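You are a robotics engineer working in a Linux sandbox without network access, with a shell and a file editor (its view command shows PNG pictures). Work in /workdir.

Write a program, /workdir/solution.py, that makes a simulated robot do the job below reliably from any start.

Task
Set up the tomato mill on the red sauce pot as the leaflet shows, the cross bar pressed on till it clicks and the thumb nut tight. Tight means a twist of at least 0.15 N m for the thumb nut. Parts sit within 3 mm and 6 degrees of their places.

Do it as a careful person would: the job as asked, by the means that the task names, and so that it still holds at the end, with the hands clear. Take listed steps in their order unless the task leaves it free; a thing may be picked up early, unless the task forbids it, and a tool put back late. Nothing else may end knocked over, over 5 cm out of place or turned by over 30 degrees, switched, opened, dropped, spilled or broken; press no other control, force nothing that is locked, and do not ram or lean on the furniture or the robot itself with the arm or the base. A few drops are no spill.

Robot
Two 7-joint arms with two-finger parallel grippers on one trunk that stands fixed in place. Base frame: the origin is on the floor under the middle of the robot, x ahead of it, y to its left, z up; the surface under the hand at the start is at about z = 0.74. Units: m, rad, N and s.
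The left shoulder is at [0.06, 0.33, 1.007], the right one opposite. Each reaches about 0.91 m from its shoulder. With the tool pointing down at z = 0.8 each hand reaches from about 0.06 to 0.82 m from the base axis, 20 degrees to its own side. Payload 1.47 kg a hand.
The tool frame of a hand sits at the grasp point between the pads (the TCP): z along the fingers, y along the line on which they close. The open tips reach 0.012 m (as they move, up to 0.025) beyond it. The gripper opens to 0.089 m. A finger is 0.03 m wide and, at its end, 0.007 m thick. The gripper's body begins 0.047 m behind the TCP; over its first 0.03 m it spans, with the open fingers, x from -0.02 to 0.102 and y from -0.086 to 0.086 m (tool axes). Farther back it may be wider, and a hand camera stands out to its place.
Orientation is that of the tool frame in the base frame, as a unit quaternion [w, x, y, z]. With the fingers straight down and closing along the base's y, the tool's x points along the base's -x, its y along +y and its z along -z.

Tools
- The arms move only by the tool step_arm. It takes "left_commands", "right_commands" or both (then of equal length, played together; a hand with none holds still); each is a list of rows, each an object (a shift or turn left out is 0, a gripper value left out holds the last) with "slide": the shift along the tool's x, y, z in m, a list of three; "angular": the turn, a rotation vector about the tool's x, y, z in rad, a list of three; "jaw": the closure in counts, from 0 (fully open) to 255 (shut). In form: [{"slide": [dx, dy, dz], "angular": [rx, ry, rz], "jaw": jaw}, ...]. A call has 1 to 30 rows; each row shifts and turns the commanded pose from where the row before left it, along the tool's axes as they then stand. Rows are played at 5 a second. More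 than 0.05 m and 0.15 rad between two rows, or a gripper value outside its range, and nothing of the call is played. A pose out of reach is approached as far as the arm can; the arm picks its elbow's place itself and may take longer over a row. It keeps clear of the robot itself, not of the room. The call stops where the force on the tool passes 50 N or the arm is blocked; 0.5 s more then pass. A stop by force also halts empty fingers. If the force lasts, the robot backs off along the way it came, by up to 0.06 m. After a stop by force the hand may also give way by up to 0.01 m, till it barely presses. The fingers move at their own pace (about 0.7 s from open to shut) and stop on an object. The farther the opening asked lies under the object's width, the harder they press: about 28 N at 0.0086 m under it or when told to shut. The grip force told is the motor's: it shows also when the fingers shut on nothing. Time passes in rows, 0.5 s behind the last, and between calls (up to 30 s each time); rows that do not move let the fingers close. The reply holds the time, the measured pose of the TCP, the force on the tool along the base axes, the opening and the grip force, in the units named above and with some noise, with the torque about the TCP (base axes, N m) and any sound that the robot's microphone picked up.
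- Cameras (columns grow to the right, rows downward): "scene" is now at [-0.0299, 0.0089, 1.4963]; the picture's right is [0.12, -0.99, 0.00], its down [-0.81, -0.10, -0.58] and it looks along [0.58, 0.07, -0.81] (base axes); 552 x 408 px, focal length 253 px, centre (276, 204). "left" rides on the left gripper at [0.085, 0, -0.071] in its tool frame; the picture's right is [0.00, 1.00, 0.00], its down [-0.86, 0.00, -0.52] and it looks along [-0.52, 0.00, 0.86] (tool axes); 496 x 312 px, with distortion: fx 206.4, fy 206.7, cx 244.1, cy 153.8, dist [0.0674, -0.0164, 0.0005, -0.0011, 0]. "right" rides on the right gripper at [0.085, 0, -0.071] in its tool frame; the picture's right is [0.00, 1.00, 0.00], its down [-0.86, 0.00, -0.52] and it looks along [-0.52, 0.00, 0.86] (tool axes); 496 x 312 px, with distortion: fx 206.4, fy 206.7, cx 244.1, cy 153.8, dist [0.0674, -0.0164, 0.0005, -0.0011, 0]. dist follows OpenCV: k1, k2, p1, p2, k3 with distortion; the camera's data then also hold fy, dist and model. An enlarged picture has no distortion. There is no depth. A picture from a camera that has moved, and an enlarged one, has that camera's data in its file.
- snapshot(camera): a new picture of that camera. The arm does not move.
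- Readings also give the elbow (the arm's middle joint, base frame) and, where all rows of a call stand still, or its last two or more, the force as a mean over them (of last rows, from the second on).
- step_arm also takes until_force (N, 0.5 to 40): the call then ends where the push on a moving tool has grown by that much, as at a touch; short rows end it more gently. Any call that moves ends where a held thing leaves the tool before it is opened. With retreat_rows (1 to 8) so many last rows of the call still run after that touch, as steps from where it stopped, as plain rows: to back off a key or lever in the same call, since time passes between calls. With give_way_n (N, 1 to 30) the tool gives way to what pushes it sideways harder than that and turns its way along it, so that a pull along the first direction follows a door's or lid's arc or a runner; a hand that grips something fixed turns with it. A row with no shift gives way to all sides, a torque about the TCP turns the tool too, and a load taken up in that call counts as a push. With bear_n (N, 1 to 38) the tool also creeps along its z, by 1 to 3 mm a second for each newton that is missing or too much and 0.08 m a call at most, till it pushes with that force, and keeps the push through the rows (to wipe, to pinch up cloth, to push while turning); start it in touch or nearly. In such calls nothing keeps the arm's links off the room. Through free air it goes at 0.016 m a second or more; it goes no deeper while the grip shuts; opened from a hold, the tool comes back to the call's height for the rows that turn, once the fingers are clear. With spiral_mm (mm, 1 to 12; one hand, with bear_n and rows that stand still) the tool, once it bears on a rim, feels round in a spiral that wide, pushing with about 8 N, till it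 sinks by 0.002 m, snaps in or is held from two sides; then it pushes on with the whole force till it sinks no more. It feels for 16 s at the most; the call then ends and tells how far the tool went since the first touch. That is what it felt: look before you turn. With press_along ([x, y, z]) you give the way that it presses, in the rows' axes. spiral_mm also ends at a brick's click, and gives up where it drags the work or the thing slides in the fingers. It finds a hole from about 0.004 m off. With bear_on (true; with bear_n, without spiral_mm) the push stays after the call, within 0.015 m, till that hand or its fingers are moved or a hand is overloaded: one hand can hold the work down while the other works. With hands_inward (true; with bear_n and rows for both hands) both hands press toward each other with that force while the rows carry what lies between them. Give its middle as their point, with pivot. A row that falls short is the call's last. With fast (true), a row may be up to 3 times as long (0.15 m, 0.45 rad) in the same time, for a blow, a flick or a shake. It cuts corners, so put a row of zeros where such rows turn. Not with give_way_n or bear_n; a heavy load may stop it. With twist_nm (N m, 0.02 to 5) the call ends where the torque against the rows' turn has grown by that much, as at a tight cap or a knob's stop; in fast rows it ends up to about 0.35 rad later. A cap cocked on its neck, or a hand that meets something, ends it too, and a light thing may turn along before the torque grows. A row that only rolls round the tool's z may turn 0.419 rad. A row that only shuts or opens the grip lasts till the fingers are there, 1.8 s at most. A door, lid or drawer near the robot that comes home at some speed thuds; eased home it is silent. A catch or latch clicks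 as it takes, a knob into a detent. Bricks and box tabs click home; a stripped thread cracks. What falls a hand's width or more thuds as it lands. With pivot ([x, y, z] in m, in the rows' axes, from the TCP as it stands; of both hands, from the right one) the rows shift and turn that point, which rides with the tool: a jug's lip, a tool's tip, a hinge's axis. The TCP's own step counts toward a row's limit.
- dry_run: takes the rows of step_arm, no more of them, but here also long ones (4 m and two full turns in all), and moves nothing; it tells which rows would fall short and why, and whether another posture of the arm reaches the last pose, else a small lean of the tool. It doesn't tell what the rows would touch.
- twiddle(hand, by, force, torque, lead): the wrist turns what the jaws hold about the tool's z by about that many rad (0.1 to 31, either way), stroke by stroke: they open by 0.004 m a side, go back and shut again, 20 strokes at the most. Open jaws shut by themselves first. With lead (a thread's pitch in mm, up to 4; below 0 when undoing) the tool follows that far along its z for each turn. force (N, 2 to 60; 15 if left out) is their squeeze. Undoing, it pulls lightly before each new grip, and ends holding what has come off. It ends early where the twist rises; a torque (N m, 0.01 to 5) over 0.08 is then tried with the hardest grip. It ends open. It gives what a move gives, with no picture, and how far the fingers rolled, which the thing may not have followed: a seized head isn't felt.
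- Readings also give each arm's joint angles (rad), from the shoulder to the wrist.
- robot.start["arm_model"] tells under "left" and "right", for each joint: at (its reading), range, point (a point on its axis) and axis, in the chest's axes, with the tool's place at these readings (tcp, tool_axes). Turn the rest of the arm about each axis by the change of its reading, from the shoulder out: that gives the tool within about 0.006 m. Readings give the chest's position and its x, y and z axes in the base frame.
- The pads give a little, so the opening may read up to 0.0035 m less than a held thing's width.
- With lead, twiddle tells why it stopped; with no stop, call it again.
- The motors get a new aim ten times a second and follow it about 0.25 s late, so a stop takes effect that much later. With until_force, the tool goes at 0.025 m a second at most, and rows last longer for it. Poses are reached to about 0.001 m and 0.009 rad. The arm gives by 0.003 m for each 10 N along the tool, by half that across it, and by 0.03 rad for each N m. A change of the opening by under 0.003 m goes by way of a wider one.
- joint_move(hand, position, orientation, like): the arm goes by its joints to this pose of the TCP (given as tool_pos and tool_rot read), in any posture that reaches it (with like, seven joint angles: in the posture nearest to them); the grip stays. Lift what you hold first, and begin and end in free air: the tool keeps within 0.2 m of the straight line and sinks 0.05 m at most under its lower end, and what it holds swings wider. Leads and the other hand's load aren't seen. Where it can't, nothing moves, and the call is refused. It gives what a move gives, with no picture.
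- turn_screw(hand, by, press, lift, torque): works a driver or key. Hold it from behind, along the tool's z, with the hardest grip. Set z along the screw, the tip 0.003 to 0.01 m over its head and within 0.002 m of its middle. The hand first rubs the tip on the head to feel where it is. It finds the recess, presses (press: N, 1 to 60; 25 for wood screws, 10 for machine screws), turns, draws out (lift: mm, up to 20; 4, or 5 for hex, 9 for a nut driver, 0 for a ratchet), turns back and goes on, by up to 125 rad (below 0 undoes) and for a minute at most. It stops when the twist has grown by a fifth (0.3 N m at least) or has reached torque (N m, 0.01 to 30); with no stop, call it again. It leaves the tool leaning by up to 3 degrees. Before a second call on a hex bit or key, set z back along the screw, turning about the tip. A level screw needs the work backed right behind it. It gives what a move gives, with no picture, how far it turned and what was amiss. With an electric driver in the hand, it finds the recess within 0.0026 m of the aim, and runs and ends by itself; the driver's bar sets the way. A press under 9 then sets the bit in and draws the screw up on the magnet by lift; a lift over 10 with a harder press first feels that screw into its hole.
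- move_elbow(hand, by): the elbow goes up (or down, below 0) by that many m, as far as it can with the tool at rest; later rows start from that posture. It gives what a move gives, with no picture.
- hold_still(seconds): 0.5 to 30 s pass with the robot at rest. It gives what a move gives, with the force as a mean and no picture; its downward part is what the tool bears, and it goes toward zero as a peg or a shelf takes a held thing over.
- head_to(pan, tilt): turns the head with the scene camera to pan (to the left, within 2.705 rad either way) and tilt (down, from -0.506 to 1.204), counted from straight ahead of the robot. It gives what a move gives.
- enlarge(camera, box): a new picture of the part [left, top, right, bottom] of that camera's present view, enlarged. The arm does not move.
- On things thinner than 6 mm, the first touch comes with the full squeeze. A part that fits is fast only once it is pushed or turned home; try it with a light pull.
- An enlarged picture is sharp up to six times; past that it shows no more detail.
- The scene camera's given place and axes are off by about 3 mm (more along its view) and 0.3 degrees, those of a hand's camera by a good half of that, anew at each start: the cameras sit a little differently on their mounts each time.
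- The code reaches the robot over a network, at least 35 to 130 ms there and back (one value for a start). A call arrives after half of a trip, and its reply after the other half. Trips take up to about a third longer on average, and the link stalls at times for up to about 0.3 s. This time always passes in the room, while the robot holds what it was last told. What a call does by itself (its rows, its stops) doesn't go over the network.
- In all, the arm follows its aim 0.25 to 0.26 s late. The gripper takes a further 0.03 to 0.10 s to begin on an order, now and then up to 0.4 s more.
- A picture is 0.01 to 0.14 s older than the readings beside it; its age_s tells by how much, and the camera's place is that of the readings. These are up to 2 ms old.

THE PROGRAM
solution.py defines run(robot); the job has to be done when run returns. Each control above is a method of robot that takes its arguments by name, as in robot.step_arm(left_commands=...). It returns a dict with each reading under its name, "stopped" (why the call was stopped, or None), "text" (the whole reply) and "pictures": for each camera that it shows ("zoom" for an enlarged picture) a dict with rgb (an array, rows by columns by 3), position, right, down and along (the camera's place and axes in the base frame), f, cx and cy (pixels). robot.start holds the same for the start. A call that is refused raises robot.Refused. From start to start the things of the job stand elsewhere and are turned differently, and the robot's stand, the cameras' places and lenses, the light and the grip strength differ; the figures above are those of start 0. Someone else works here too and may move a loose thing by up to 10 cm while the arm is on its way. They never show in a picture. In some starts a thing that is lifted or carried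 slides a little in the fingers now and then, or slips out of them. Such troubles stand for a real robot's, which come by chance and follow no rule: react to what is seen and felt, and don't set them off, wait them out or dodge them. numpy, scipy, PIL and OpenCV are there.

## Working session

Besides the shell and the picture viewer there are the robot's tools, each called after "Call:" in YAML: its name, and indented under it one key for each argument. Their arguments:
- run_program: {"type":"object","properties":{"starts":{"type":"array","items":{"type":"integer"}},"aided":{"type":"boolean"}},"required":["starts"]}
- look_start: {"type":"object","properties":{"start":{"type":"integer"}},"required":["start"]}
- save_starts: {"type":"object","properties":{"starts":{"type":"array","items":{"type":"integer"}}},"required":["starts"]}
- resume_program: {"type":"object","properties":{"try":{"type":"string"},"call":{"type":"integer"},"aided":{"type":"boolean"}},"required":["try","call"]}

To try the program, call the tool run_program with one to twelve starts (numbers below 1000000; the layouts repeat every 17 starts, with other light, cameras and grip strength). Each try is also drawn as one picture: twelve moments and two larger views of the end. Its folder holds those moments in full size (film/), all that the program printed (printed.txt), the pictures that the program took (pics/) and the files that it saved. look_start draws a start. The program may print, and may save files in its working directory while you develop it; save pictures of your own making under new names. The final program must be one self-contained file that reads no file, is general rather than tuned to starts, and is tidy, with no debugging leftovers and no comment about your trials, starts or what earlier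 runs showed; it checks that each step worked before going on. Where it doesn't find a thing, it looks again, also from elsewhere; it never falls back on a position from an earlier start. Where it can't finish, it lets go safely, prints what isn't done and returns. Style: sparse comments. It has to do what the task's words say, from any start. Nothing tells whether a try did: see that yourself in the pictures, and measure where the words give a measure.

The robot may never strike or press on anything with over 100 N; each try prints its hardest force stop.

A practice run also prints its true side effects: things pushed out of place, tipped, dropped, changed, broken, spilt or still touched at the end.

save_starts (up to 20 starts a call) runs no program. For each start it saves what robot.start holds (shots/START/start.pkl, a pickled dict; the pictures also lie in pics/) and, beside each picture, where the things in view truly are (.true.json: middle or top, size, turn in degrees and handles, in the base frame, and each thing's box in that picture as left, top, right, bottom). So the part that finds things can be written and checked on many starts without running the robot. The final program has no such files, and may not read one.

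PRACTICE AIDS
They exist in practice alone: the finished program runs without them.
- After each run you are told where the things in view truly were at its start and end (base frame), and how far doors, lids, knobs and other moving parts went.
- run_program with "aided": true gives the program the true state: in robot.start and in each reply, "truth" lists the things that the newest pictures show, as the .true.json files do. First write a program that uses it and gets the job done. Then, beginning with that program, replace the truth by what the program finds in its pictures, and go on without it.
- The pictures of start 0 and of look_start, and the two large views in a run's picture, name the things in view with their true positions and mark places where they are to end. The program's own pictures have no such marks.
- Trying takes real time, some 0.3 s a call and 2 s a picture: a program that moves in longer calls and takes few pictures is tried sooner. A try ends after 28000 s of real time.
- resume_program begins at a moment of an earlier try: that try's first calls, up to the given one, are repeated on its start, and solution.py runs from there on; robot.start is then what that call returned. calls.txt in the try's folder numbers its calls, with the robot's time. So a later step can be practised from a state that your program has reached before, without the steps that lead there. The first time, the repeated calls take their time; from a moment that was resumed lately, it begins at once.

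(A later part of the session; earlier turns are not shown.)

```bash
cd /workdir; cat src/10_head.py src/20_shapes.py src/30_vision.py
```

```text
"""Sets up the tomato mill on the sauce pot.

Every part is found by matching a model of its shape to the pictures: roughly in the head camera,
then closely in a hand camera. The left hand sets the bowl and stops the crank; the right hand fits the rest.
"""
from itertools import product

import cv2
import numpy as np
from scipy.spatial import cKDTree
from scipy.spatial.transform import Rotation

cv2.setNumThreads(1)

TABLE = 0.74
X, Y, Z = np.eye(3)
MM = 0.001
DEG = np.pi / 180
TURN = 2 * np.pi


class Setback(Exception):
    """A step did not work; it may be tried again."""


# ---------------------------------------------------------------- frames

def rot(vector):
    return cv2.Rodrigues(np.asarray(vector, float))[0]


def rotvec(R):
    return Rotation.from_matrix(R[:3, :3]).as_rotvec()


def frame(p=(0, 0, 0), R=np.eye(3)):
    T = np.eye(4)
    T[:3, :3], T[:3, 3] = R, p
    return T


def spin(angle, axis=Z):
    return frame(R=rot(angle * axis))


def shifted(T, d):
    return frame(T[:3, 3] + d, T[:3, :3])


def inv(T):
    return frame(-T[:3, 3] @ T[:3, :3], T[:3, :3].T)


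def place(T, points):
    return np.asarray(points) @ T[:3, :3].T + T[:3, 3]


def norm(v):
    return np.linalg.norm(v, axis=-1)


def unit(v):
    return v / (norm(v)[..., None] + 1e-12)


def heading(angle):
    return np.stack([np.cos(angle), np.sin(angle), 0 * angle], -1)


def bearing(v):
    return np.arctan2(v[1], v[0])


def wrap(angle, period=TURN):
    return (angle + period / 2) % period - period / 2


def lean(T):
    return np.arccos(np.clip(T[2, 2], -1, 1))


def around(count):
    return np.arange(count) * TURN / count


def spread(span, step):
    return np.arange(-round(span / step), round(span / step) + 1) * step


def grid(*ranges):
    return np.array(list(product(*ranges)), float)


def pointing(yaw, tilt=0.0):
    """Tool axes with the camera side towards yaw, and the fingers down but leaning that way by tilt."""
    return rot(yaw * Z) @ rot((np.pi - tilt) * Y) @ rot(np.pi * Z)


# ---------------------------------------------------------------- shapes of the things

METAL, RED, BLACK, BROWN, COILS, MIXED = range(6)


def resample(line, step):
    """Cuts each leg of a line (or of a stack of lines) into pieces no longer than step."""
    legs = [np.linspace(a, b, int(np.max(norm(b - a)) / step) + 1, endpoint=False) for a, b in zip(line, line[1:])]
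    return np.concatenate(legs + [line[-1:]])


def ring(radius, z, count=48, centre=(0, 0)):
    return heading(np.linspace(0, TURN, count + 1)) * radius + [*centre, z]


def oblong(x0, x1, y0, y1):
    return np.array([[x0, y0], [x1, y0], [x1, y1], [x0, y1]], float)


class Shape:
    """A surface with its outline model. It is built in millimetres; finish() turns it into metres."""

    def __init__(self, step):
        self.step = step
        self.faces, self.paints, self.links, self.creases = [], [], [], []

    def skin(self, grid, paint, smooth=True):
        a, b, c, d = (g.reshape(-1, 3) for g in (grid[:-1, :-1], grid[:-1, 1:], grid[1:, 1:], grid[1:, :-1]))
        self.faces += [np.stack([a, b, c], 1), np.stack([a, c, d], 1)]
        self.paints += [paint] * (2 * len(a))
        if smooth:
            grid = resample(grid, self.step)
            across = np.gradient(grid, axis=1)
            if np.allclose(grid[:, 0], grid[:, -1]):
                across[:, 0] = across[:, -1] = grid[:, 1] - grid[:, -2]
            g = np.concatenate([grid, unit(np.cross(across, np.gradient(grid, axis=0)))], -1)
            self.links += [np.stack(pair, 2).reshape(-1, 2, 6) for pair in ((g[:, :-1], g[:, 1:]), (g[:-1], g[1:]))]

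    def crease(self, line):
        line = resample(np.asarray(line, float), self.step)
        self.creases.append(np.stack([(line[1:] + line[:-1]) / 2, unit(line[1:] - line[:-1])], 1))

    def lathe(self, profile, paint, count=16, T=np.eye(4)):
        """Turns a profile of (radius, height) about z; its sharp corners become creases."""
        profile = np.array(profile, float)
        legs = unit(np.diff(profile, axis=0))
        corners = [0, *(1 + np.flatnonzero((legs[1:] * legs[:-1]).sum(1) < 0.75)), len(legs)]
        for i, j in zip(corners, corners[1:]):
            run = profile[i:j + 1]
            self.skin(place(T, [ring(r, z, count) for r, z in run]), paint, np.ptp(run[:, 1]) > 0)
        for r, z in profile[corners]:
            if r > 0:
                self.crease(place(T, ring(r, z, 3 * count)))

    def prism(self, outline, z0, z1, paint, T=np.eye(4)):
        loop = np.vstack([outline, outline[:1]])
        middle = 0 * loop + outline.mean(0)
        grid = place(T, [np.c_[xy, [z] * len(xy)] for xy, z in ((middle, z0), (loop, z0), (loop, z1), (middle, z1))])
        self.skin(grid, paint, False)
        for line in (grid[1], grid[2], *grid[1:3, 1:].swapaxes(0, 1)):
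            self.crease(line)

    def tube(self, curve, radius, paint):
        """A round wire along a curve that is nowhere upright."""
        side = unit(np.cross(Z, np.gradient(curve, axis=0)))
        self.skin(curve[:, None] + side[:, None] * ring(radius, 0, 6)[:, :1] + Z * ring(radius, 0, 6)[:, 1:2], paint)

    def finish(self):
        faces = np.concatenate(self.faces) * MM
        area = norm(np.cross(faces[:, 1] - faces[:, 0], faces[:, 2] - faces[:, 0])) / 2
        self.faces, paints, area = faces[area > 1e-9], np.array(self.paints)[area > 1e-9], area[area > 1e-9]
        self.links = np.concatenate(self.links + [np.zeros((0, 2, 6))]) * np.repeat([MM, 1], 3)
        self.creases = np.concatenate(self.creases + [np.zeros((0, 2, 3))]) * [[MM], [1]]
        random = np.random.default_rng(0)
        picks = random.choice(len(area), int(area.sum() / (1.5 * self.step * MM) ** 2), p=area / area.sum())
        self.cloud = (self.faces[picks] * random.dirichlet([1, 1, 1], len(picks))[..., None]).sum(1)
        self.paints = paints[picks]
        self.hull = np.vstack([self.cloud, self.creases[::2, 0]])
        self.centre = (self.hull.min(0) + self.hull.max(0)) / 2
        self.radius = norm(self.hull - self.centre).max()
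        return self

    def outline(self, eye):
        """Points of all edges seen from eye, hidden or not, with the direction across each edge."""
        facing = ((eye - self.links[..., :3]) * self.links[..., 3:]).sum(-1)
        turning = facing[:, 0] * facing[:, 1] < 0
        (a, b), facing = self.links[turning].swapaxes(0, 1), facing[turning]
        t = facing[:, :1] / (facing[:, :1] - facing[:, 1:])
        mix = a + t * (b - a)
        bulge = t * (1 - t) / 2 * ((b - a)[:, :3] * (b - a)[:, 3:]).sum(1, keepdims=True)
        points, tangents = self.creases.swapaxes(0, 1)
        return (np.vstack([mix[:, :3] + bulge * unit(mix[:, 3:]), points]),
                unit(np.vstack([mix[:, 3:], np.cross(tangents, points - eye)])))


def make_pot():
    s = Shape(5)
    s.skin(np.array([ring(r, z, 40) for r, z in ((0, 0), (70, 0), (81.5, 2.5), (89, 25.2), (89.9, 99.2))]), MIXED)
    s.tube(ring(87.6, 99.2, 96), 1.6, RED)
    grip = np.array([[84, -30.3, 70], [105.6, -25.8, 71.4], [110.6, -24.5, 71.7], [114.3, -20.8, 72], [115.6, -15.8, 72]])
    for angle in around(2):
        s.tube(place(spin(angle), np.vstack([grip, grip[::-1] * [1, -1, 1]])), 4.5, RED)
    return s.finish()


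def make_bowl():
    s = Shape(3.5)
    s.lathe([(53.6, 3.7), (59.6, 3.7)], METAL, 40)
    s.skin(np.array([ring(r, z, 40) for r, z in ((60.6, 0), (60.6, 13), (94.8, 76.7))]), METAL)
    s.tube(ring(94.8, 77.7, 128), 1.05, METAL)
    for side in (1, -1):
        s.prism(oblong(-11.6, 11.6, 93 * side, 113 * side), 78, 83, METAL)
        s.lathe([(3, 83), (3, 94), (2.6, 95.5), (1.5, 96.6), (0, 97)], METAL, 10, frame([0, 103 * side, 0]))
    for angle in (60, 180, 300):
        s.prism(oblong(75, 98.5, -7.8, 7.8), 36.2, 38, METAL, spin(angle * DEG))
        s.prism(oblong(96.7, 98.5, -7.8, 7.8), 29, 36.2, METAL, spin(angle * DEG))
    s.prism(oblong(92, 118.4, -8.5, 8.5), 68.7, 70.7, METAL)
    s.lathe([(0, 118.4), (8.4, 118.4), (10.4, 150), (11, 185), (10.5, 196), (8, 201), (0, 202.5)], BLACK, 12,
            frame([0, 0, 69.7], rot(Y * TURN / 4)))
    return s.finish()


def make_disc():
    s = Shape(2.5)
    s.lathe([(0, 0), (58, 0), (58, 3), (7, 3)], METAL, 32)
    s.lathe([(7, 3), (7, 20), (5, 22), (0, 22)], METAL)
    return s.finish()


def make_paddle():
    s = Shape(2)
    s.lathe([(7, 0), (12, 0), (12, 26.5), (10.7, 28), (4.9, 28)], METAL)
    s.lathe([(4.9, 28), (4.9, 40.3), (10.8, 40.3), (10.8, 42.8), (4.9, 42.8), (4.9, 95), (0, 95)], METAL)
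    s.prism(oblong(-3.5, 3.5, -3.5, 3.5), 95, 106, METAL)
    s.lathe([(2.85, 106), (2.85, 119), (2, 120), (0, 120)], METAL, 10)
    t = np.linspace(0, 1, 49)
    blade = np.array([heading(t * 336 * DEG) * r + np.outer(3.7 + 21 * t, Z) for r in (12, 55.2)])
    s.skin(blade, METAL, False)
    for line in (blade[1], blade[:, 0], blade[:, -1]):
        s.crease(line)
    return s.finish()


def make_spring():
    s = Shape(2)
    t = np.linspace(0, 1, 105)
    for curve in (ring(7.25, 0.9, 16), ring(7.25, 32.3, 16), heading(t * 6.5 * TURN) * 7.25 + np.outer(0.9 + 31.4 * t, Z)):
        s.tube(curve, 1.25, COILS)
    return s.finish()


def make_bar():
    s = Shape(2)
    s.prism(oblong(-113, 113, -12, 12), 0, 8, METAL)
    for (x, r), z in product(((-103, 3.65), (0, 5.65), (103, 3.65)), (0, 8)):
        s.crease(ring(r, z, 24, (x, 0)))
    return s.finish()


def make_crank():
    s = Shape(2)
    s.prism(oblong(-11, 91, -11, 11), 0, 12, METAL)
    s.prism(oblong(-4.3, 4.3, -4.3, 4.3), 0, 12, METAL)
    s.lathe([(6, 12), (6.7, 18), (12.4, 29), (13, 31), (13, 42), (12.6, 44.5), (11.3, 46.6), (7, 49), (0, 50.2)], RED, 16,
            frame([80, 0, 0]))
    return s.finish()


def make_nut():
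    s = Shape(1.5)
    s.lathe([(3, 0), (8, 0), (8, 4.5)], BLACK)
    lobes = 1 + 0.04 * np.cos(8 * np.linspace(0, TURN, 49))[:, None] * [1, 1, 0]
    rings = np.array([ring(r, z) * lobes for r, z in ((8, 4.3), (12.5, 6), (12.5, 17), (12.2, 17.7), (8, 18.7), (0, 19.2))])
    s.skin(rings, BLACK, False)
    s.skin(rings[1:3], BLACK)
    s.crease(rings[1])
    s.crease(rings[3])
    return s.finish()


def make_board():
    s = Shape(3)
    s.prism(oblong(-110, 110, -45, 45), 0, 12, BROWN)
    for x, r in ((-45, 6), (75, 4.5)):
        s.lathe([(r, 12), (r, 28), (0, 28)], BROWN, 10, frame([x, 0, 0]))
    return s.finish()


SHAPES = dict(pot=make_pot(), bowl=make_bowl(), board=make_board(), disc=make_disc(), paddle=make_paddle(),
              spring=make_spring(), bar=make_bar(), crank=make_crank(), nut=make_nut())


# ---------------------------------------------------------------- matching shapes to pictures

def hidden(points, faces):
    """Which points lie behind one of the triangles; both are in camera axes."""
    faces = faces[faces[..., 2].min(1) > 0.01]
    u, corners = points[:, :2] / points[:, 2:], faces[..., :2] / faces[..., 2:]
    low, high = corners.min(1), corners.max(1)
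    i, j = np.nonzero((u[:, :1] > low[:, 0]) & (u[:, :1] < high[:, 0]) & (u[:, 1:] > low[:, 1]) & (u[:, 1:] < high[:, 1]))
    d = corners[j] - u[i, None]
    share = d[:, [1, 2, 0], 0] * d[:, [2, 0, 1], 1] - d[:, [1, 2, 0], 1] * d[:, [2, 0, 1], 0]
    share /= share.sum(1, keepdims=True) + 1e-18
    covers = (share > -1e-6).all(1) & ((share / faces[j, :, 2]).sum(1) * (points[i, 2] - 0.8 * MM) > 1)
    return np.bincount(i[covers], minlength=len(points)) > 0


class View:
    """An undistorted picture with its camera. mount is the camera's correction, shared by all its pictures."""

    def __init__(self, picture, mount=np.zeros(6), fingers=np.zeros((0, 3, 3))):
        self.rgb, self.mount, self.fingers = picture["rgb"], mount, fingers
        self.f, self.middle = picture["f"], np.array([picture["cx"], picture["cy"]])
        self.size = np.array(self.rgb.shape[1::-1])
        axes = np.array([picture[key] for key in ("right", "down", "along")]).T
        self.nominal = frame(picture["position"], Rotation.from_matrix(axes).as_matrix())
        lab = cv2.cvtColor(self.rgb.astype(np.float32) / 255, cv2.COLOR_RGB2Lab) * np.float32([1, 1.5, 1.5])
        gy, gx = np.gradient(cv2.GaussianBlur(lab, (0, 0), 0.8), axis=(0, 1))
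        self.tensor = np.stack([(gx * gx).sum(2), (gx * gy).sum(2), (gy * gy).sum(2)], -1)
        self.grain = max(4 * np.median(self.tensor[..., 0] + self.tensor[..., 2]), 0.6)
        self.maps = {}

    @property
    def pose(self):
        return self.nominal @ frame(self.mount[:3], rot(self.mount[3:]))

    def pixels(self, local):
        return self.f * local[..., :2] / np.maximum(local[..., 2:], MM) + self.middle

    def project(self, points):
        return self.pixels(place(inv(self.pose), points))

    def on_level(self, pixels, z):
        pose = self.pose
        rays = np.c_[(pixels - self.middle) / self.f, np.ones(len(pixels))] @ pose[:3, :3].T
        return pose[:3, 3] + rays * (z - pose[2, 3]) / rays[:, 2:]

    def edges(self, shape, T, others=(), cell=4):
        """The visible edge points of a shape at T (in its own frame), and the direction across each in the picture."""
        to_camera = inv(self.pose)
        M = to_camera @ T
        points, across = shape.outline(inv(M)[:3, 3])
        local = place(M, points)
        u = self.pixels(local)
        keep = np.flatnonzero((local[:, 2] > 0.02) & (u > 3).all(1) & (u < self.size - 4).all(1))
        faces = [place(M, shape.faces), place(to_camera, self.fingers)]
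        faces += [place(to_camera @ pose, other.faces) for other, pose in others]
        keep = keep[~hidden(local[keep], np.concatenate(faces))]
        keep = keep[np.unique((u[keep] // cell) @ [1, 4096], return_index=True)[1]]
        return points[keep], unit(across[keep] @ M[:2, :3].T)

    def peaks(self, u, across, reach):
        """Offsets and strengths (0 to 1) of the edges that cross each point's normal within reach pixels."""
        steps = np.arange(-np.ceil(reach) - 1, np.ceil(reach) + 1.1, 0.5)
        along = across[:, ::-1] * [1, -1]
        grid = u[:, None, None] + steps[:, None, None] * across[:, None, None] + [[-1.5], [0], [1.5]] * along[:, None, None]
        samples = cv2.remap(self.tensor, grid.reshape(len(u), -1, 2).astype(np.float32), None, cv2.INTER_LINEAR)
        xx, xy, yy = np.moveaxis(samples.reshape(len(u), -1, 3, 3).mean(2), 2, 0)
        nx, ny = across[:, :1], across[:, 1:]
        energy = xx * nx * nx + 2 * xy * nx * ny + yy * ny * ny
        g = np.sqrt(np.maximum(energy - 4 * (xx + yy - energy), 0))
        a, b, c = g[:, :-2], g[:, 1:-1], g[:, 2:]
        peak = (b > a) & (b >= c)
        return steps[1:-1] + peak * 0.25 * (a - c) / np.minimum(a - 2 * b + c, -1e-6), peak * b * b / (b * b + self.grain)

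    def edge_maps(self, blur):
        """For eight directions, how strong an edge of that direction lies within blur pixels."""
        if blur not in self.maps:
            xx, xy, yy = np.moveaxis(self.tensor, 2, 0)
            energy, angle = np.hypot(xx - yy, 2 * xy), np.arctan2(2 * xy, xx - yy)
            disk = cv2.getStructuringElement(cv2.MORPH_ELLIPSE, (2 * blur + 1,) * 2)
            strength = energy / (energy + 3 * self.grain)
            maps = [cv2.dilate(strength * np.maximum(np.cos(angle - np.float32(a)), 0) ** 2, disk) for a in around(8)]
            self.maps[blur] = np.stack([cv2.blur(m, (blur | 1,) * 2) for m in maps])
        return self.maps[blur]

    def sweep(self, shape, T, shifts, blur, others=()):
        """How well the shape's edges are matched at each shift from T."""
        points, across = self.edges(shape, T, others, 2 * blur)
        if len(points) < 8:
            return np.zeros(len(shifts))
        every = slice(None, None, len(points) // 150 + 1)
        pose = self.pose
        u = self.pixels(place(inv(pose) @ T, points[every]) + (shifts @ pose[:3, :3])[:, None])
        u = np.clip(u + 0.5, 0, self.size - 1).astype(int)
        direction = np.round(bearing(across[every].T) * 8 / np.pi).astype(int) % 8
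        return self.edge_maps(blur)[direction, u[..., 1], u[..., 0]].mean(1)


def agreement(views, shape, T, others=()):
    """The share of the shape's edges that the picture bears out, for each view that should show some."""
    shares = []
    for view in views:
        points, across = view.edges(shape, T, others)
        if len(points) >= 8:
            local = place(inv(view.pose) @ T, points)
            slack = np.hypot(0.8, 0.35 * MM * view.f / local[:, 2:])
            offsets, strengths = view.peaks(view.pixels(local), across, 2 * slack.max())
            shares.append((strengths * np.exp(-0.5 * (offsets / slack) ** 2)).max(1).mean())
    return np.array(shares or [0.0])


def fit(views, shape, start, doubt, others=(), prior=None, axes=np.eye(3), pivot=None, calibrate=False,
        reaches=(3, 1.5, 0.8)):
    """Pulls the shape's edges onto those in the views.

    doubt is how far the pose may be from prior: three shifts and three turns about pivot, along the given axes.
    With calibrate, the mount of the views' camera is fitted too.
    """
    T, prior, mount = start, start if prior is None else prior, views[0].mount
    pivot = shape.centre if pivot is None else pivot
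    stiffness = np.zeros((12, 12))
    stiffness[:6, :6] = np.kron(np.eye(2), axes) @ np.diag(np.array(doubt) ** -2.0) @ np.kron(np.eye(2), axes.T)
    stiffness[6:, 6:] = np.diag(np.repeat([1.5 * MM, 0.005], 3) ** -2.0)
    for reach in reaches:
        found = []
        for view in views:
            points, across = view.edges(shape, T, others)
            if len(points):
                local = place(inv(view.pose) @ T, points)
                pixel = np.median(local[:, 2]) / view.f
                window, u = max(2, reach * MM / pixel), view.pixels(local)
                offsets, strengths = view.peaks(u, across, window)
                found.append((view, points, across, (u * across).sum(1)[:, None] + offsets, strengths, window, pixel))
        for narrowing in (0.7, 0.55, 0.45, 0.35, 0.3):
            centre = place(T, pivot)
            H = stiffness.copy()
            g = stiffness @ np.r_[place(prior, pivot) - centre, rotvec(prior @ inv(T)), -mount]
            for view, points, across, targets, strengths, window, pixel in found:
                pose, world = view.pose, place(T, points)
                local = place(inv(pose), world)
                misses = targets - (view.pixels(local) * across).sum(1)[:, None]
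                weights = strengths / (1 + (misses / (window * narrowing)) ** 2) ** 2
                best = np.arange(len(points)), weights.argmax(1)
                slope = np.c_[across, -(across * local[:, :2]).sum(1) / local[:, 2]] * view.f / local[:, 2:]
                pull = slope @ pose[:3, :3].T
                J = np.c_[pull, np.cross(world - centre, pull), -slope * calibrate, np.cross(slope, local) * calibrate]
                w = weights[best] / (2 ** 2 + (0.6 * MM / pixel) ** 2)
                H += (J.T * w) @ J
                g += (J.T * w) @ misses[best]
            step = np.linalg.solve(H, g)
            T = frame(centre + step[:3], rot(step[3:6])) @ shifted(T, -centre)
            if calibrate:
                mount += step[6:]
    return T


def scan(views, shape, starts, shifts, step, keep=4):
    """The best few of the starting poses, each moved by the shift that suits the views best."""
    distances = [norm(place(starts[0], shape.centre) - view.pose[:3, 3]) for view in views]
    blurs = [int(np.clip(0.6 * step * view.f / d + 0.5, 2, 7)) for view, d in zip(views, distances)]
    trials = []
    for T in starts:
        scores = sum(view.sweep(shape, T, shifts, blur) for view, blur in zip(views, blurs))
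        trials.append((scores.max(), shifted(T, shifts[scores.argmax()])))
    return [T for _, T in sorted(trials, key=lambda trial: -trial[0])[:keep]]
```

```bash
cd /workdir; cat src/40_survey.py src/50_room.py
```

```text
# ---------------------------------------------------------------- finding the things on the table

def stitch(whole, tiles):
    """Joins enlarged tiles into one picture, all at the exposure of the whole view."""
    f = tiles[0]["f"]
    sizes = np.array([tile["rgb"].shape[1::-1] for tile in tiles])
    middles = np.array([[tile["cx"], tile["cy"]] for tile in tiles])
    middle = middles.max(0)
    size = tuple(int(n) for n in (sizes + middle - middles).max(0))

    def warped(image, picture):
        scale = f / picture["f"]
        return cv2.warpAffine(image.astype(np.float32), np.c_[scale * np.eye(2), middle - scale * np.array(
            [picture["cx"], picture["cy"]])], size)

    reference = warped(whole["rgb"], whole)
    total, weights = 0.01 * reference, 0.01
    for tile in tiles:
        inside = np.pad(np.ones(np.subtract(tile["rgb"].shape[:2], 4), np.uint8), 2)
        image, weight = warped(tile["rgb"], tile), warped(cv2.distanceTransform(inside, cv2.DIST_L1, 3), tile)
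        gain = np.median(reference[weight > 5] / (image[weight > 5] + 0.5), axis=0)
        total, weights = total + image * gain * weight[..., None], weights + weight[..., None]
    return dict(whole, rgb=np.clip(total / weights, 0, 255).astype(np.uint8), f=f, cx=middle[0], cy=middle[1])


def resting(name, R, height=TABLE):
    """The pose with these axes in which the part's middle is over the origin and its lowest point at that height."""
    shape = SHAPES[name]
    return frame(-(R @ shape.centre) * [1, 1, 0] + Z * (height - (shape.hull @ R[2]).min()), R)


def tipped(tilt, directions=1):
    return [rot(tilt * DEG * heading(a)) for a in around(directions)]


def postures(name, unusual):
    """The turns in which a part may lie on the table: the usual ones, or those after a fall."""
    if unusual:
        rests, step = {"paddle": (tipped(116, 8), 10), "disc": (tipped(160), 20), "bar": (tipped(90), 3),
                       "crank": (tipped(90, 2) + [rot(155 * DEG * Y)], 8), "nut": (tipped(180), 360)}.get(name, ([], 360))
    elif name in ("spring", "nut"):
        return [np.eye(3)] + [rot(a * Z) @ rot(X * TURN / 4) for a in around(20)]
    else:
        rests = [np.eye(3)] + (tipped(13, 6) if name == "paddle" else [])
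        step = dict(pot=6, bowl=3, board=4, disc=360, paddle=24, bar=3, crank=6)[name]
    span = 180 if name == "bar" else 360
    return [rot(a * DEG * Z) @ R for R in rests for a in np.arange(0, span, step)]


def aloft(name, T):
    """Whether a part at T is up on the pot or the mill, not down on the table."""
    return place(T, SHAPES[name].hull)[:, 2].min() > TABLE + 0.04


def settled(name, T):
    """For a part seen at T: the pose to expect, and how freely a fit may shift and turn it from there."""
    hull = SHAPES[name].hull
    heights = place(T, hull)[:, 2]
    if aloft(name, T):
        return T, [0.01, 0.01, 0.004, 0.05, 0.05, 0.3]
    if name not in ("pot", "bowl", "board") and heights.min() > TABLE + 0.005:
        return T, [0.01, 0.01, 0.003, 0.1, 0.1, 0.5]
    if name == "paddle" or name not in ("pot", "bowl") and np.ptp(heights - hull[:, 2]) > 0.006:
        return shifted(T, (TABLE - heights.min()) * Z), [0.01, 0.01, 0.001, 0.1, 0.1, 0.5]
    return frame([*T[:2, 3], TABLE], rot(bearing(T[:, 0]) * Z)), [0.01, 0.01, 0.0002, 0.003, 0.003, 0.3]


def ramp(values, zero, one):
    return np.clip((values - zero) / (one - zero), 0, 1)


class Overview:
    """A wide view of the table, in which the things are looked for by colour and outline."""

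    # A spot on each thing that shows its colour from every side (mm).
    SPOTS = dict(pot=((115, 0, 72), RED), bowl=((165, 0, 70), BLACK), board=((15, 0, 12), BROWN), disc=((0, 0, 3), METAL),
                 paddle=((0, 0, 20), METAL), bar=((20, 0, 8), METAL), crank=((80, 0, 37), RED), nut=((0, 0, 12), BLACK),
                 spring=((0, 0, 16), COILS))

    def __init__(self, view):
        self.view = view
        log = np.log(cv2.GaussianBlur(view.rgb.astype(np.float32), (0, 0), 1) + 4)
        wood = grid(np.linspace(0.3, 0.8, 40), np.linspace(-0.45, 0.45, 40), [TABLE])
        u = view.project(wood)
        log -= np.median(self.read(log, wood[(u > 0).all(1) & (u < view.size).all(1)]), axis=0)
        self.light, redness, warmth = log.mean(2), log[..., 0] - log[..., 1], log[..., 0] - log[..., 2]
        grey = np.log(view.rgb.astype(np.float32).mean(2) + 50)
        busy = cv2.blur(np.abs(grey - cv2.GaussianBlur(grey, (0, 0), 1.5)), (5, 5))
        busy = cv2.morphologyEx(busy, cv2.MORPH_OPEN, cv2.getStructuringElement(cv2.MORPH_ELLIPSE, (9, 9)))
        self.white = (self.light > 0.05) & (warmth < -0.2)
        self.colours = np.stack([ramp(warmth, -0.07, -0.2) * ramp(self.light, -1.5, -1.1), ramp(redness, 0.35, 0.6),
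                                 ramp(self.light, -0.5, -0.95) * ramp(redness, 0.2, 0.1),
                                 ramp(redness, 0.05, 0.15) * ramp(redness, 0.7, 0.5) * ramp(self.light, -0.3, -0.5),
                                 ramp(busy, 0.015, 0.06) * ramp(redness, 0.2, 0.08)], -1)
        self.free = np.ones(self.light.shape, np.uint8)

    def read(self, image, points):
        u = np.clip(self.view.project(points) + 0.5, 0, self.view.size - 1).astype(int)
        return image[u[..., 1], u[..., 0]]

    def claim(self, polygons):
        """Keeps what is seen there from being taken for something else."""
        mask = np.zeros_like(self.free)
        for corners in np.clip(self.view.project(polygons), -9999, 9999).round().astype(np.int32):
            cv2.fillConvexPoly(mask, cv2.convexHull(corners), 1)
        self.free[cv2.dilate(mask, np.ones((5, 5), np.uint8)) > 0] = 0

    def table(self):
        """The table's front, right and left edge. Beyond each it is darker: there is the floor, or the wall's shadow."""
        def edge(start, way, length, span, least):
            steps = np.arange(0, length, MM)[:, None] * way + start
            profile = np.median(self.read(self.light, steps[:, None] + np.linspace(0, 1, 120)[:, None] * span), axis=1)
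            rise = profile[10:] - profile[:-10]
            return steps[rise.argmax() + 5] if rise.max() > least else steps[0]

        return (edge([0.15, -0.4, TABLE], X, 0.2, 0.8 * Y, 0.5)[0], edge([0.32, -0.85, TABLE], Y, 0.45, 0.58 * X, 0.15)[1],
                edge([0.32, 0.85, TABLE], -Y, 0.55, 0.4 * X, 0.3)[1])

    def leaflet(self):
        """The corners of the leaflet, which leans back from its lower edge."""
        mask = cv2.morphologyEx(self.white.astype(np.uint8), cv2.MORPH_OPEN, np.ones((7, 7), np.uint8))
        mask = cv2.morphologyEx(mask, cv2.MORPH_CLOSE, np.ones((9, 9), np.uint8))
        count, labels, stats, middles = cv2.connectedComponentsWithStats(mask)
        area = stats[:, cv2.CC_STAT_AREA] * (self.view.on_level(middles, TABLE)[:, 0] > 0.75) * (np.arange(count) > 0)
        if area.max() < 3000:
            return None
        points = self.view.on_level(np.argwhere(labels == area.argmax())[:, ::-1], TABLE)
        left, right = (points[(points @ [-1, side, 0]).argmax()] for side in (0.7, -0.7))
        along = unit(left - right)
        left, right, up = left + 0.008 * along, right - 0.008 * along, 0.193 * np.cross(along, Z) + 0.265 * Z
        return np.array([left, right, right + up, left + up]) - 0.006 * X

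    def cans(self, table):
        """Columns of points that fill the room of the red-labelled cans at the back."""
        red = cv2.erode((self.colours[..., RED] * self.free > 0.9).astype(np.uint8), np.ones((3, 3), np.uint8))
        points = self.view.on_level(np.argwhere(red)[:, ::-1], TABLE)
        points = np.unique(points[(points[:, 0] > 0.7) & (points[:, 1] > 0.1) & (points[:, 1] < table[2])].round(2), axis=0)
        return points[:, None] + np.arange(0, 0.14, 0.02)[:, None] * Z

    def tint(self, name, T, shifts):
        """How well the colours under the part, shifted from T, are its own."""
        shape = SHAPES[name]
        groups = [shape.cloud[shape.paints == paint][:24] for paint in range(MIXED)]
        shares = []
        for paint, points in enumerate(groups):
            if len(points):
                spots = place(T, points) + shifts[:, None]
                shares.append(np.where(self.read(self.free, spots), self.read(self.colours[..., paint], spots), 0.35).mean(1))
        return np.mean(shares, axis=0)

    def search(self, name, table, others=(), unusual=False, height=TABLE):
        """The likeliest poses of a part, best first, each with its score."""
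        shape, view = SHAPES[name], self.view
        spot, paint = np.array(self.SPOTS[name][0]) * MM, self.SPOTS[name][1]
        likely = cv2.dilate((self.colours[..., paint] * self.free > 0.5).astype(np.uint8), np.ones((3, 3), np.uint8))
        stride = 4 if shape.radius > 0.1 else 3
        pixels = np.argwhere(likely[::stride, ::stride])[:, ::-1] * stride
        trials = []
        for R in postures(name, unusual):
            T = resting(name, R, height)
            shifts = view.on_level(pixels, place(T, spot)[2]) - place(T, spot)
            foot = T[:2, 3] + shifts[:, :2]
            shifts = shifts[(foot > table[:2]).all(1) & (foot < [0.98, table[2] - 0.025]).all(1)]
            tints = self.tint(name, T, shifts)
            shifts, tints = shifts[tints > 0.45], tints[tints > 0.45]
            cells = (shifts // 0.12) @ [1, 100, 0]
            for cell in np.unique(cells):
                group, tint = shifts[cells == cell], tints[cells == cell]
                trials.append((tint.max(), shifted(T, group.mean(0)), group - group.mean(0), tint))
        scored = []
        for _, T, shifts, tint in sorted(trials, key=lambda trial: -trial[0])[:150 if shape.radius > 0.12 else 400]:
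            scores = view.sweep(shape, T, shifts, stride - 1) * tint
            scored.append((scores.max(), shifted(T, shifts[scores.argmax()])))
        found, tried = [], []
        for _, T in sorted(scored, key=lambda entry: -entry[0]):
            middle = place(T, shape.centre)
            if len(tried) < 8 and sum(norm(middle - p) < 0.03 for p in tried) < 4:
                tried.append(middle)
                T, doubt = settled(name, T)
                T = fit([view], shape, T, np.minimum(doubt, [1, 1, 0.001, 1, 1, 1]), reaches=(5, 3, 2))
                share = max(agreement([view], shape, T)[0], agreement([view], shape, T, others)[0] - 0.05)
                found.append((share * self.tint(name, T, np.zeros((1, 3)))[0], T))
        return sorted(found, key=lambda entry: -entry[0])


# ---------------------------------------------------------------- reach and clearance

OPEN = 0.0889
TIP = 0.0245
PAD = 0.0155
LINK = 0.05
SWIVELS = (0, 0.35, 0.7, 1.0)
CORNERS = grid((0, 1), (0, 1), (0, 1))


def hand_boxes(gap):
    """One half of the gripper as boxes in its tool frame, pad first; the other half is its mirror image in y."""
    g, tip = gap / 2 / MM, 25 - 13 * (gap / OPEN) ** 2.6
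    return np.array([[(-15.5, g, tip - 40), (15.5, g + 7.5, tip)], [(-11, g + 5, -25), (11, g + 16, tip - 8)],
                     [(-20, g, -33), (20, g + 32, -20)], [(-20, g, -70), (20, min(g + 51, 87), -33)],
                     [(-37, 0, -150), (37, 53, -45)], [(70, 0, -100), (115, 20, -55)],
                     [(30, 0, -130), (90, 20, -80)], [(-60, 0, -125), (0, 25, -78)]]) * MM


def hand_corners(gap):
    boxes = hand_boxes(gap)
    half = boxes[:, :1] + CORNERS * (boxes[:, 1:] - boxes[:, :1])
    return np.hstack([half, half * [1, -1, 1]])


def hand_gaps(tool, gap, cloud):
    """How near each of the gripper's boxes comes to the points."""
    local = place(inv(tool), cloud[norm(cloud - place(tool, -0.06 * Z)) < 0.18])
    local[:, 1] = abs(local[:, 1])
    low, high = hand_boxes(gap).swapaxes(0, 1)
    return norm(np.maximum(low - local[:, None], local[:, None] - high).clip(0)).min(0, initial=1)


def finger_faces(gap):
    sides = np.array([(0, 1, 3, 2), (4, 5, 7, 6), (0, 1, 5, 4), (2, 3, 7, 6), (0, 2, 6, 4), (1, 3, 7, 5)])
    return hand_corners(gap)[:3].reshape(-1, 8, 3)[:, np.vstack([sides[:, :3], sides[:, [0, 2, 3]]])].reshape(-1, 3, 3)


class Chain:
    """The kinematics of one arm, for many postures at once."""

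    def __init__(self, start, side):
        model, chest = start["arm_model"][side], np.array(start["chest position"])
        self.zero, self.limits = np.array(model["at"]), np.array(model["range"])
        self.points, self.axes = model["point"] + chest, unit(np.array(model["axis"]))
        self.tool = frame(model["tcp"] + chest, Rotation.from_matrix(np.transpose(model["tool_axes"])).as_matrix())
        self.shoulder = self.points[0]

    def forward(self, q):
        """The tool's poses, and the joints' places and axes."""
        T, points, axes = np.tile(np.eye(4), (len(q), 1, 1)), [], []
        for point, axis, angle in zip(self.points, self.axes, (q - self.zero).T):
            points.append(T[:, :3, :3] @ point + T[:, :3, 3])
            axes.append(T[:, :3, :3] @ axis)
            R = Rotation.from_rotvec(np.outer(angle, axis)).as_matrix()
            T[:, :3, :3] = T[:, :3, :3] @ R
            T[:, :3, 3] = points[-1] - T[:, :3, :3] @ point
        return T @ self.tool, np.stack(points, 1), np.stack(axes, 1)

    def solve(self, poses, swivel):
        """Joint angles for the poses, with the third joint at swivel, and which of them are good."""
        sense, free = np.sign(self.axes[0, 2]), [0, 1, 3, 4, 5, 6]
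        azimuth = bearing((poses[:, :3, 3] - 0.25 * poses[:, :3, 2] - self.shoulder).T)
        roll = np.arctan2(poses[:, 1, 0] + poses[:, 0, 1], poses[:, 0, 0] - poses[:, 1, 1]) - azimuth
        q = np.tile([0, 0.2, swivel, 1.6, 0, 1.2, 0], (len(poses), 1))
        q[:, 0], q[:, 6] = sense * azimuth, -sense * roll
        busy = np.arange(len(poses))
        for _ in range(25):
            T, points, axes = self.forward(q[busy])
            turn = Rotation.from_matrix(poses[busy, :3, :3] @ T[:, :3, :3].swapaxes(1, 2)).as_rotvec()
            miss = np.c_[poses[busy, :3, 3] - T[:, :3, 3], 0.3 * turn]
            J = np.concatenate([np.cross(axes, T[:, None, :3, 3] - points), 0.3 * axes], 2)[:, free]
            step = np.linalg.solve(J @ J.swapaxes(1, 2) + 1e-4 * np.eye(6), J @ miss[..., None])[..., 0]
            q[busy[:, None], free] += step * 0.5 / np.maximum(abs(step).max(1, keepdims=True), 0.5)
            busy = busy[norm(miss) > 0.3 * MM]
            if not len(busy):
                break
        q[:, 6] = wrap(q[:, 6])
        good = (q > self.limits[:, 0] + 0.08).all(1) & (q < self.limits[:, 1] - 0.08).all(1) & (q[:, 3] > 0.45)
        good[busy] = False
        return q, good

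    def links(self, q):
        """The middles of balls of radius LINK that cover the arm, with the housings that stand out from its joints."""
        T, P, A = self.forward(q)
        return np.stack([P[:, 2], *(P[:, 3] - d * A[:, 3] for d in (0, 0.04, 0.08)),
                         *(P[:, 5] - d * A[:, 4] for d in (0, 0.1, 0.15, 0.2)), P[:, 5] - 0.068 * A[:, 5],
                         P[:, 5] - 0.045 * A[:, 5] - 0.06 * A[:, 4],
                         *(P[:, 6] - d * T[:, :3, 2] for d in (0, 0.06, 0.12))], 1)


def strain(gaps, least, ample):
    """A cost that is nothing where the gaps are ample, and prohibitive where one is under the least."""
    return (ramp(gaps, ample, least) ** 2 + (gaps < least) * (100 + (least - gaps) / MM)).sum(-1)


class Obstacles:
    """The table, the wall on the right and a cloud of points, with the cost of coming near them."""

    LEAST = np.array([1, 1, 3, 4, 4, 4, 4, 4]) * MM
    AMPLE = np.array([5, 6, 15, 20, 20, 20, 20, 20]) * MM

    def __init__(self, wall, cloud):
        self.wall, self.cloud, self.tree = wall, cloud, cKDTree(cloud)

    def gaps(self, points):
        nearest = self.tree.query(points, distance_upper_bound=0.1)[0]
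        return np.minimum(nearest, np.minimum(points[..., 1] - self.wall, points[..., 2] - TABLE))

    def of_links(self, links):
        gaps = np.minimum(self.gaps(links), links[..., 1] - self.wall - 0.012)
        return strain(gaps.min(-1, keepdims=True) - LINK, 0.005, 0.04)

    def of_hand(self, tool, gap, care=0.0):
        corners = place(tool, hand_corners(gap)).min(1)
        gaps = np.minimum(hand_gaps(tool, gap, self.cloud), np.minimum(corners[:, 1] - self.wall, corners[:, 2] - TABLE))
        return strain(gaps, self.LEAST + care / 3, self.AMPLE + care)

    def of_load(self, points):
        return strain(self.gaps(points).min(keepdims=True), 0.005, 0.025)

    def room(self, points, above=TABLE):
        """How far the points are, seen from above, from all that stands higher than that."""
        return cKDTree(self.cloud[self.cloud[:, 2] > above, :2]).query(points[..., :2])[0]


# ---------------------------------------------------------------- ways to hold the parts

# Where the pads pinch a part, how thick it is there and how far beyond that the tips reach (mm),
# and how much the hand may pitch about the closing line when the part is to be fitted (degrees).
PINCHES = dict(disc=((0, 0, 13), 14, 8, 30), paddle=((0, 0, 82), 9.8, 12, 45), spring=((0, 0, 22), 17, 6.5, 60),
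               bar=((0, 0, 4), 24, 3, 0), crank=((8, 0, 6), 22, 4.5, 15), nut=((0, 0, 12), 25.8, 7.5, 30),
               bowl=((87.5, 0, 63), 4.3, 14, 30), pot=((88, 0, 95), 5.3, 14, 30))


def aliases(name, T):
    """The poses that cannot be told from T and matter for the grip."""
    if name in ("spring", "bar"):
        return [T, T @ frame(2 * SHAPES[name].centre[2] * Z, rot(np.pi * Y))]
    return [T]


def pinches(name, T, makeshift):
    """Frames on the part with z along the fingers and y across the pads, each with a cost and the thickness there."""
    spot, width = np.array(PINCHES[name][0]) * MM, PINCHES[name][1] * MM
    level = bearing(T[2]) + around(24)
    straight = frame(spot, pointing(0))
    if name == "bowl":
        wall = frame(spot, rot(25 * DEG * Y) @ pointing(TURN / 4))
        angles = (28, -28, 180, 45, -45, 150, -150)
        return [(0.5 * (abs(a) > 30), spin(a * DEG) @ wall @ spin(flip), width) for a in angles for flip in around(2)]
    if name == "pot":
        wall = frame(spot, pointing(TURN / 4))
        return [(0, spin(a) @ wall @ spin(flip), width) for a in around(24) if abs(np.sin(a)) > 0.6 for flip in around(2)]
    if name == "bar":
        offsets = (0, 0.03, -0.03, 0.06, -0.06) if makeshift else (0,)
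        return [(20 * abs(x), frame(x * X) @ straight @ spin(flip), width) for x in offsets for flip in around(2)]
    if name == "crank":
        knob = [(0.5, frame([0.08, 0, 0.036], pointing(a)), 0.026) for a in level] if makeshift else []
        return [(0.1 * flip, straight @ spin(flip), width) for flip in around(2)] + knob
    drops = (0, 0.003, 0.006) if name == "spring" and lean(T) > 1 else (0,)
    return [(50 * drop, spin(a) @ frame(-drop * Z) @ straight, width) for a in level for drop in drops]


def grips(name, T, makeshift=False):
    """Tool poses for picking up the part at T, each with its cost and the thickness gripped.

    A makeshift grip only has to do for setting the part down elsewhere.
    """
    _, _, reach, most = PINCHES[name]
    floor = place(T, SHAPES[name].hull)[:, 2].min() + 1.8 * MM
    found = []
    for (cost, site, width), pitch in product(pinches(name, T, makeshift), np.arange(-90, 91, 15)):
        P = T @ site @ spin(pitch * DEG, Y)
        down = unit(-P[2, :3] * [1, 0, 1])
        bite = min(reach * MM, P[2, 3] - floor - abs(P[2, 1]) * (width / 2 + 0.012))
        if (makeshift or abs(pitch) <= most) and -P[2, 2] > 0.3 and abs(P[2, 1]) < 0.45 and bite > 1.2 * MM:
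            # The pads' lowest corner goes that far under the pinch.
            across = PAD * np.clip(1.2 * down[0], -0.85, 0.85)
            corner = np.array([across, 0, TIP]) + (PAD - abs(across)) * abs(down[0]) * down
            found.append((cost + (pitch / 30) ** 2 + 3 * P[2, 1] ** 2, P @ frame(bite * down - corner), width))
    return found
```

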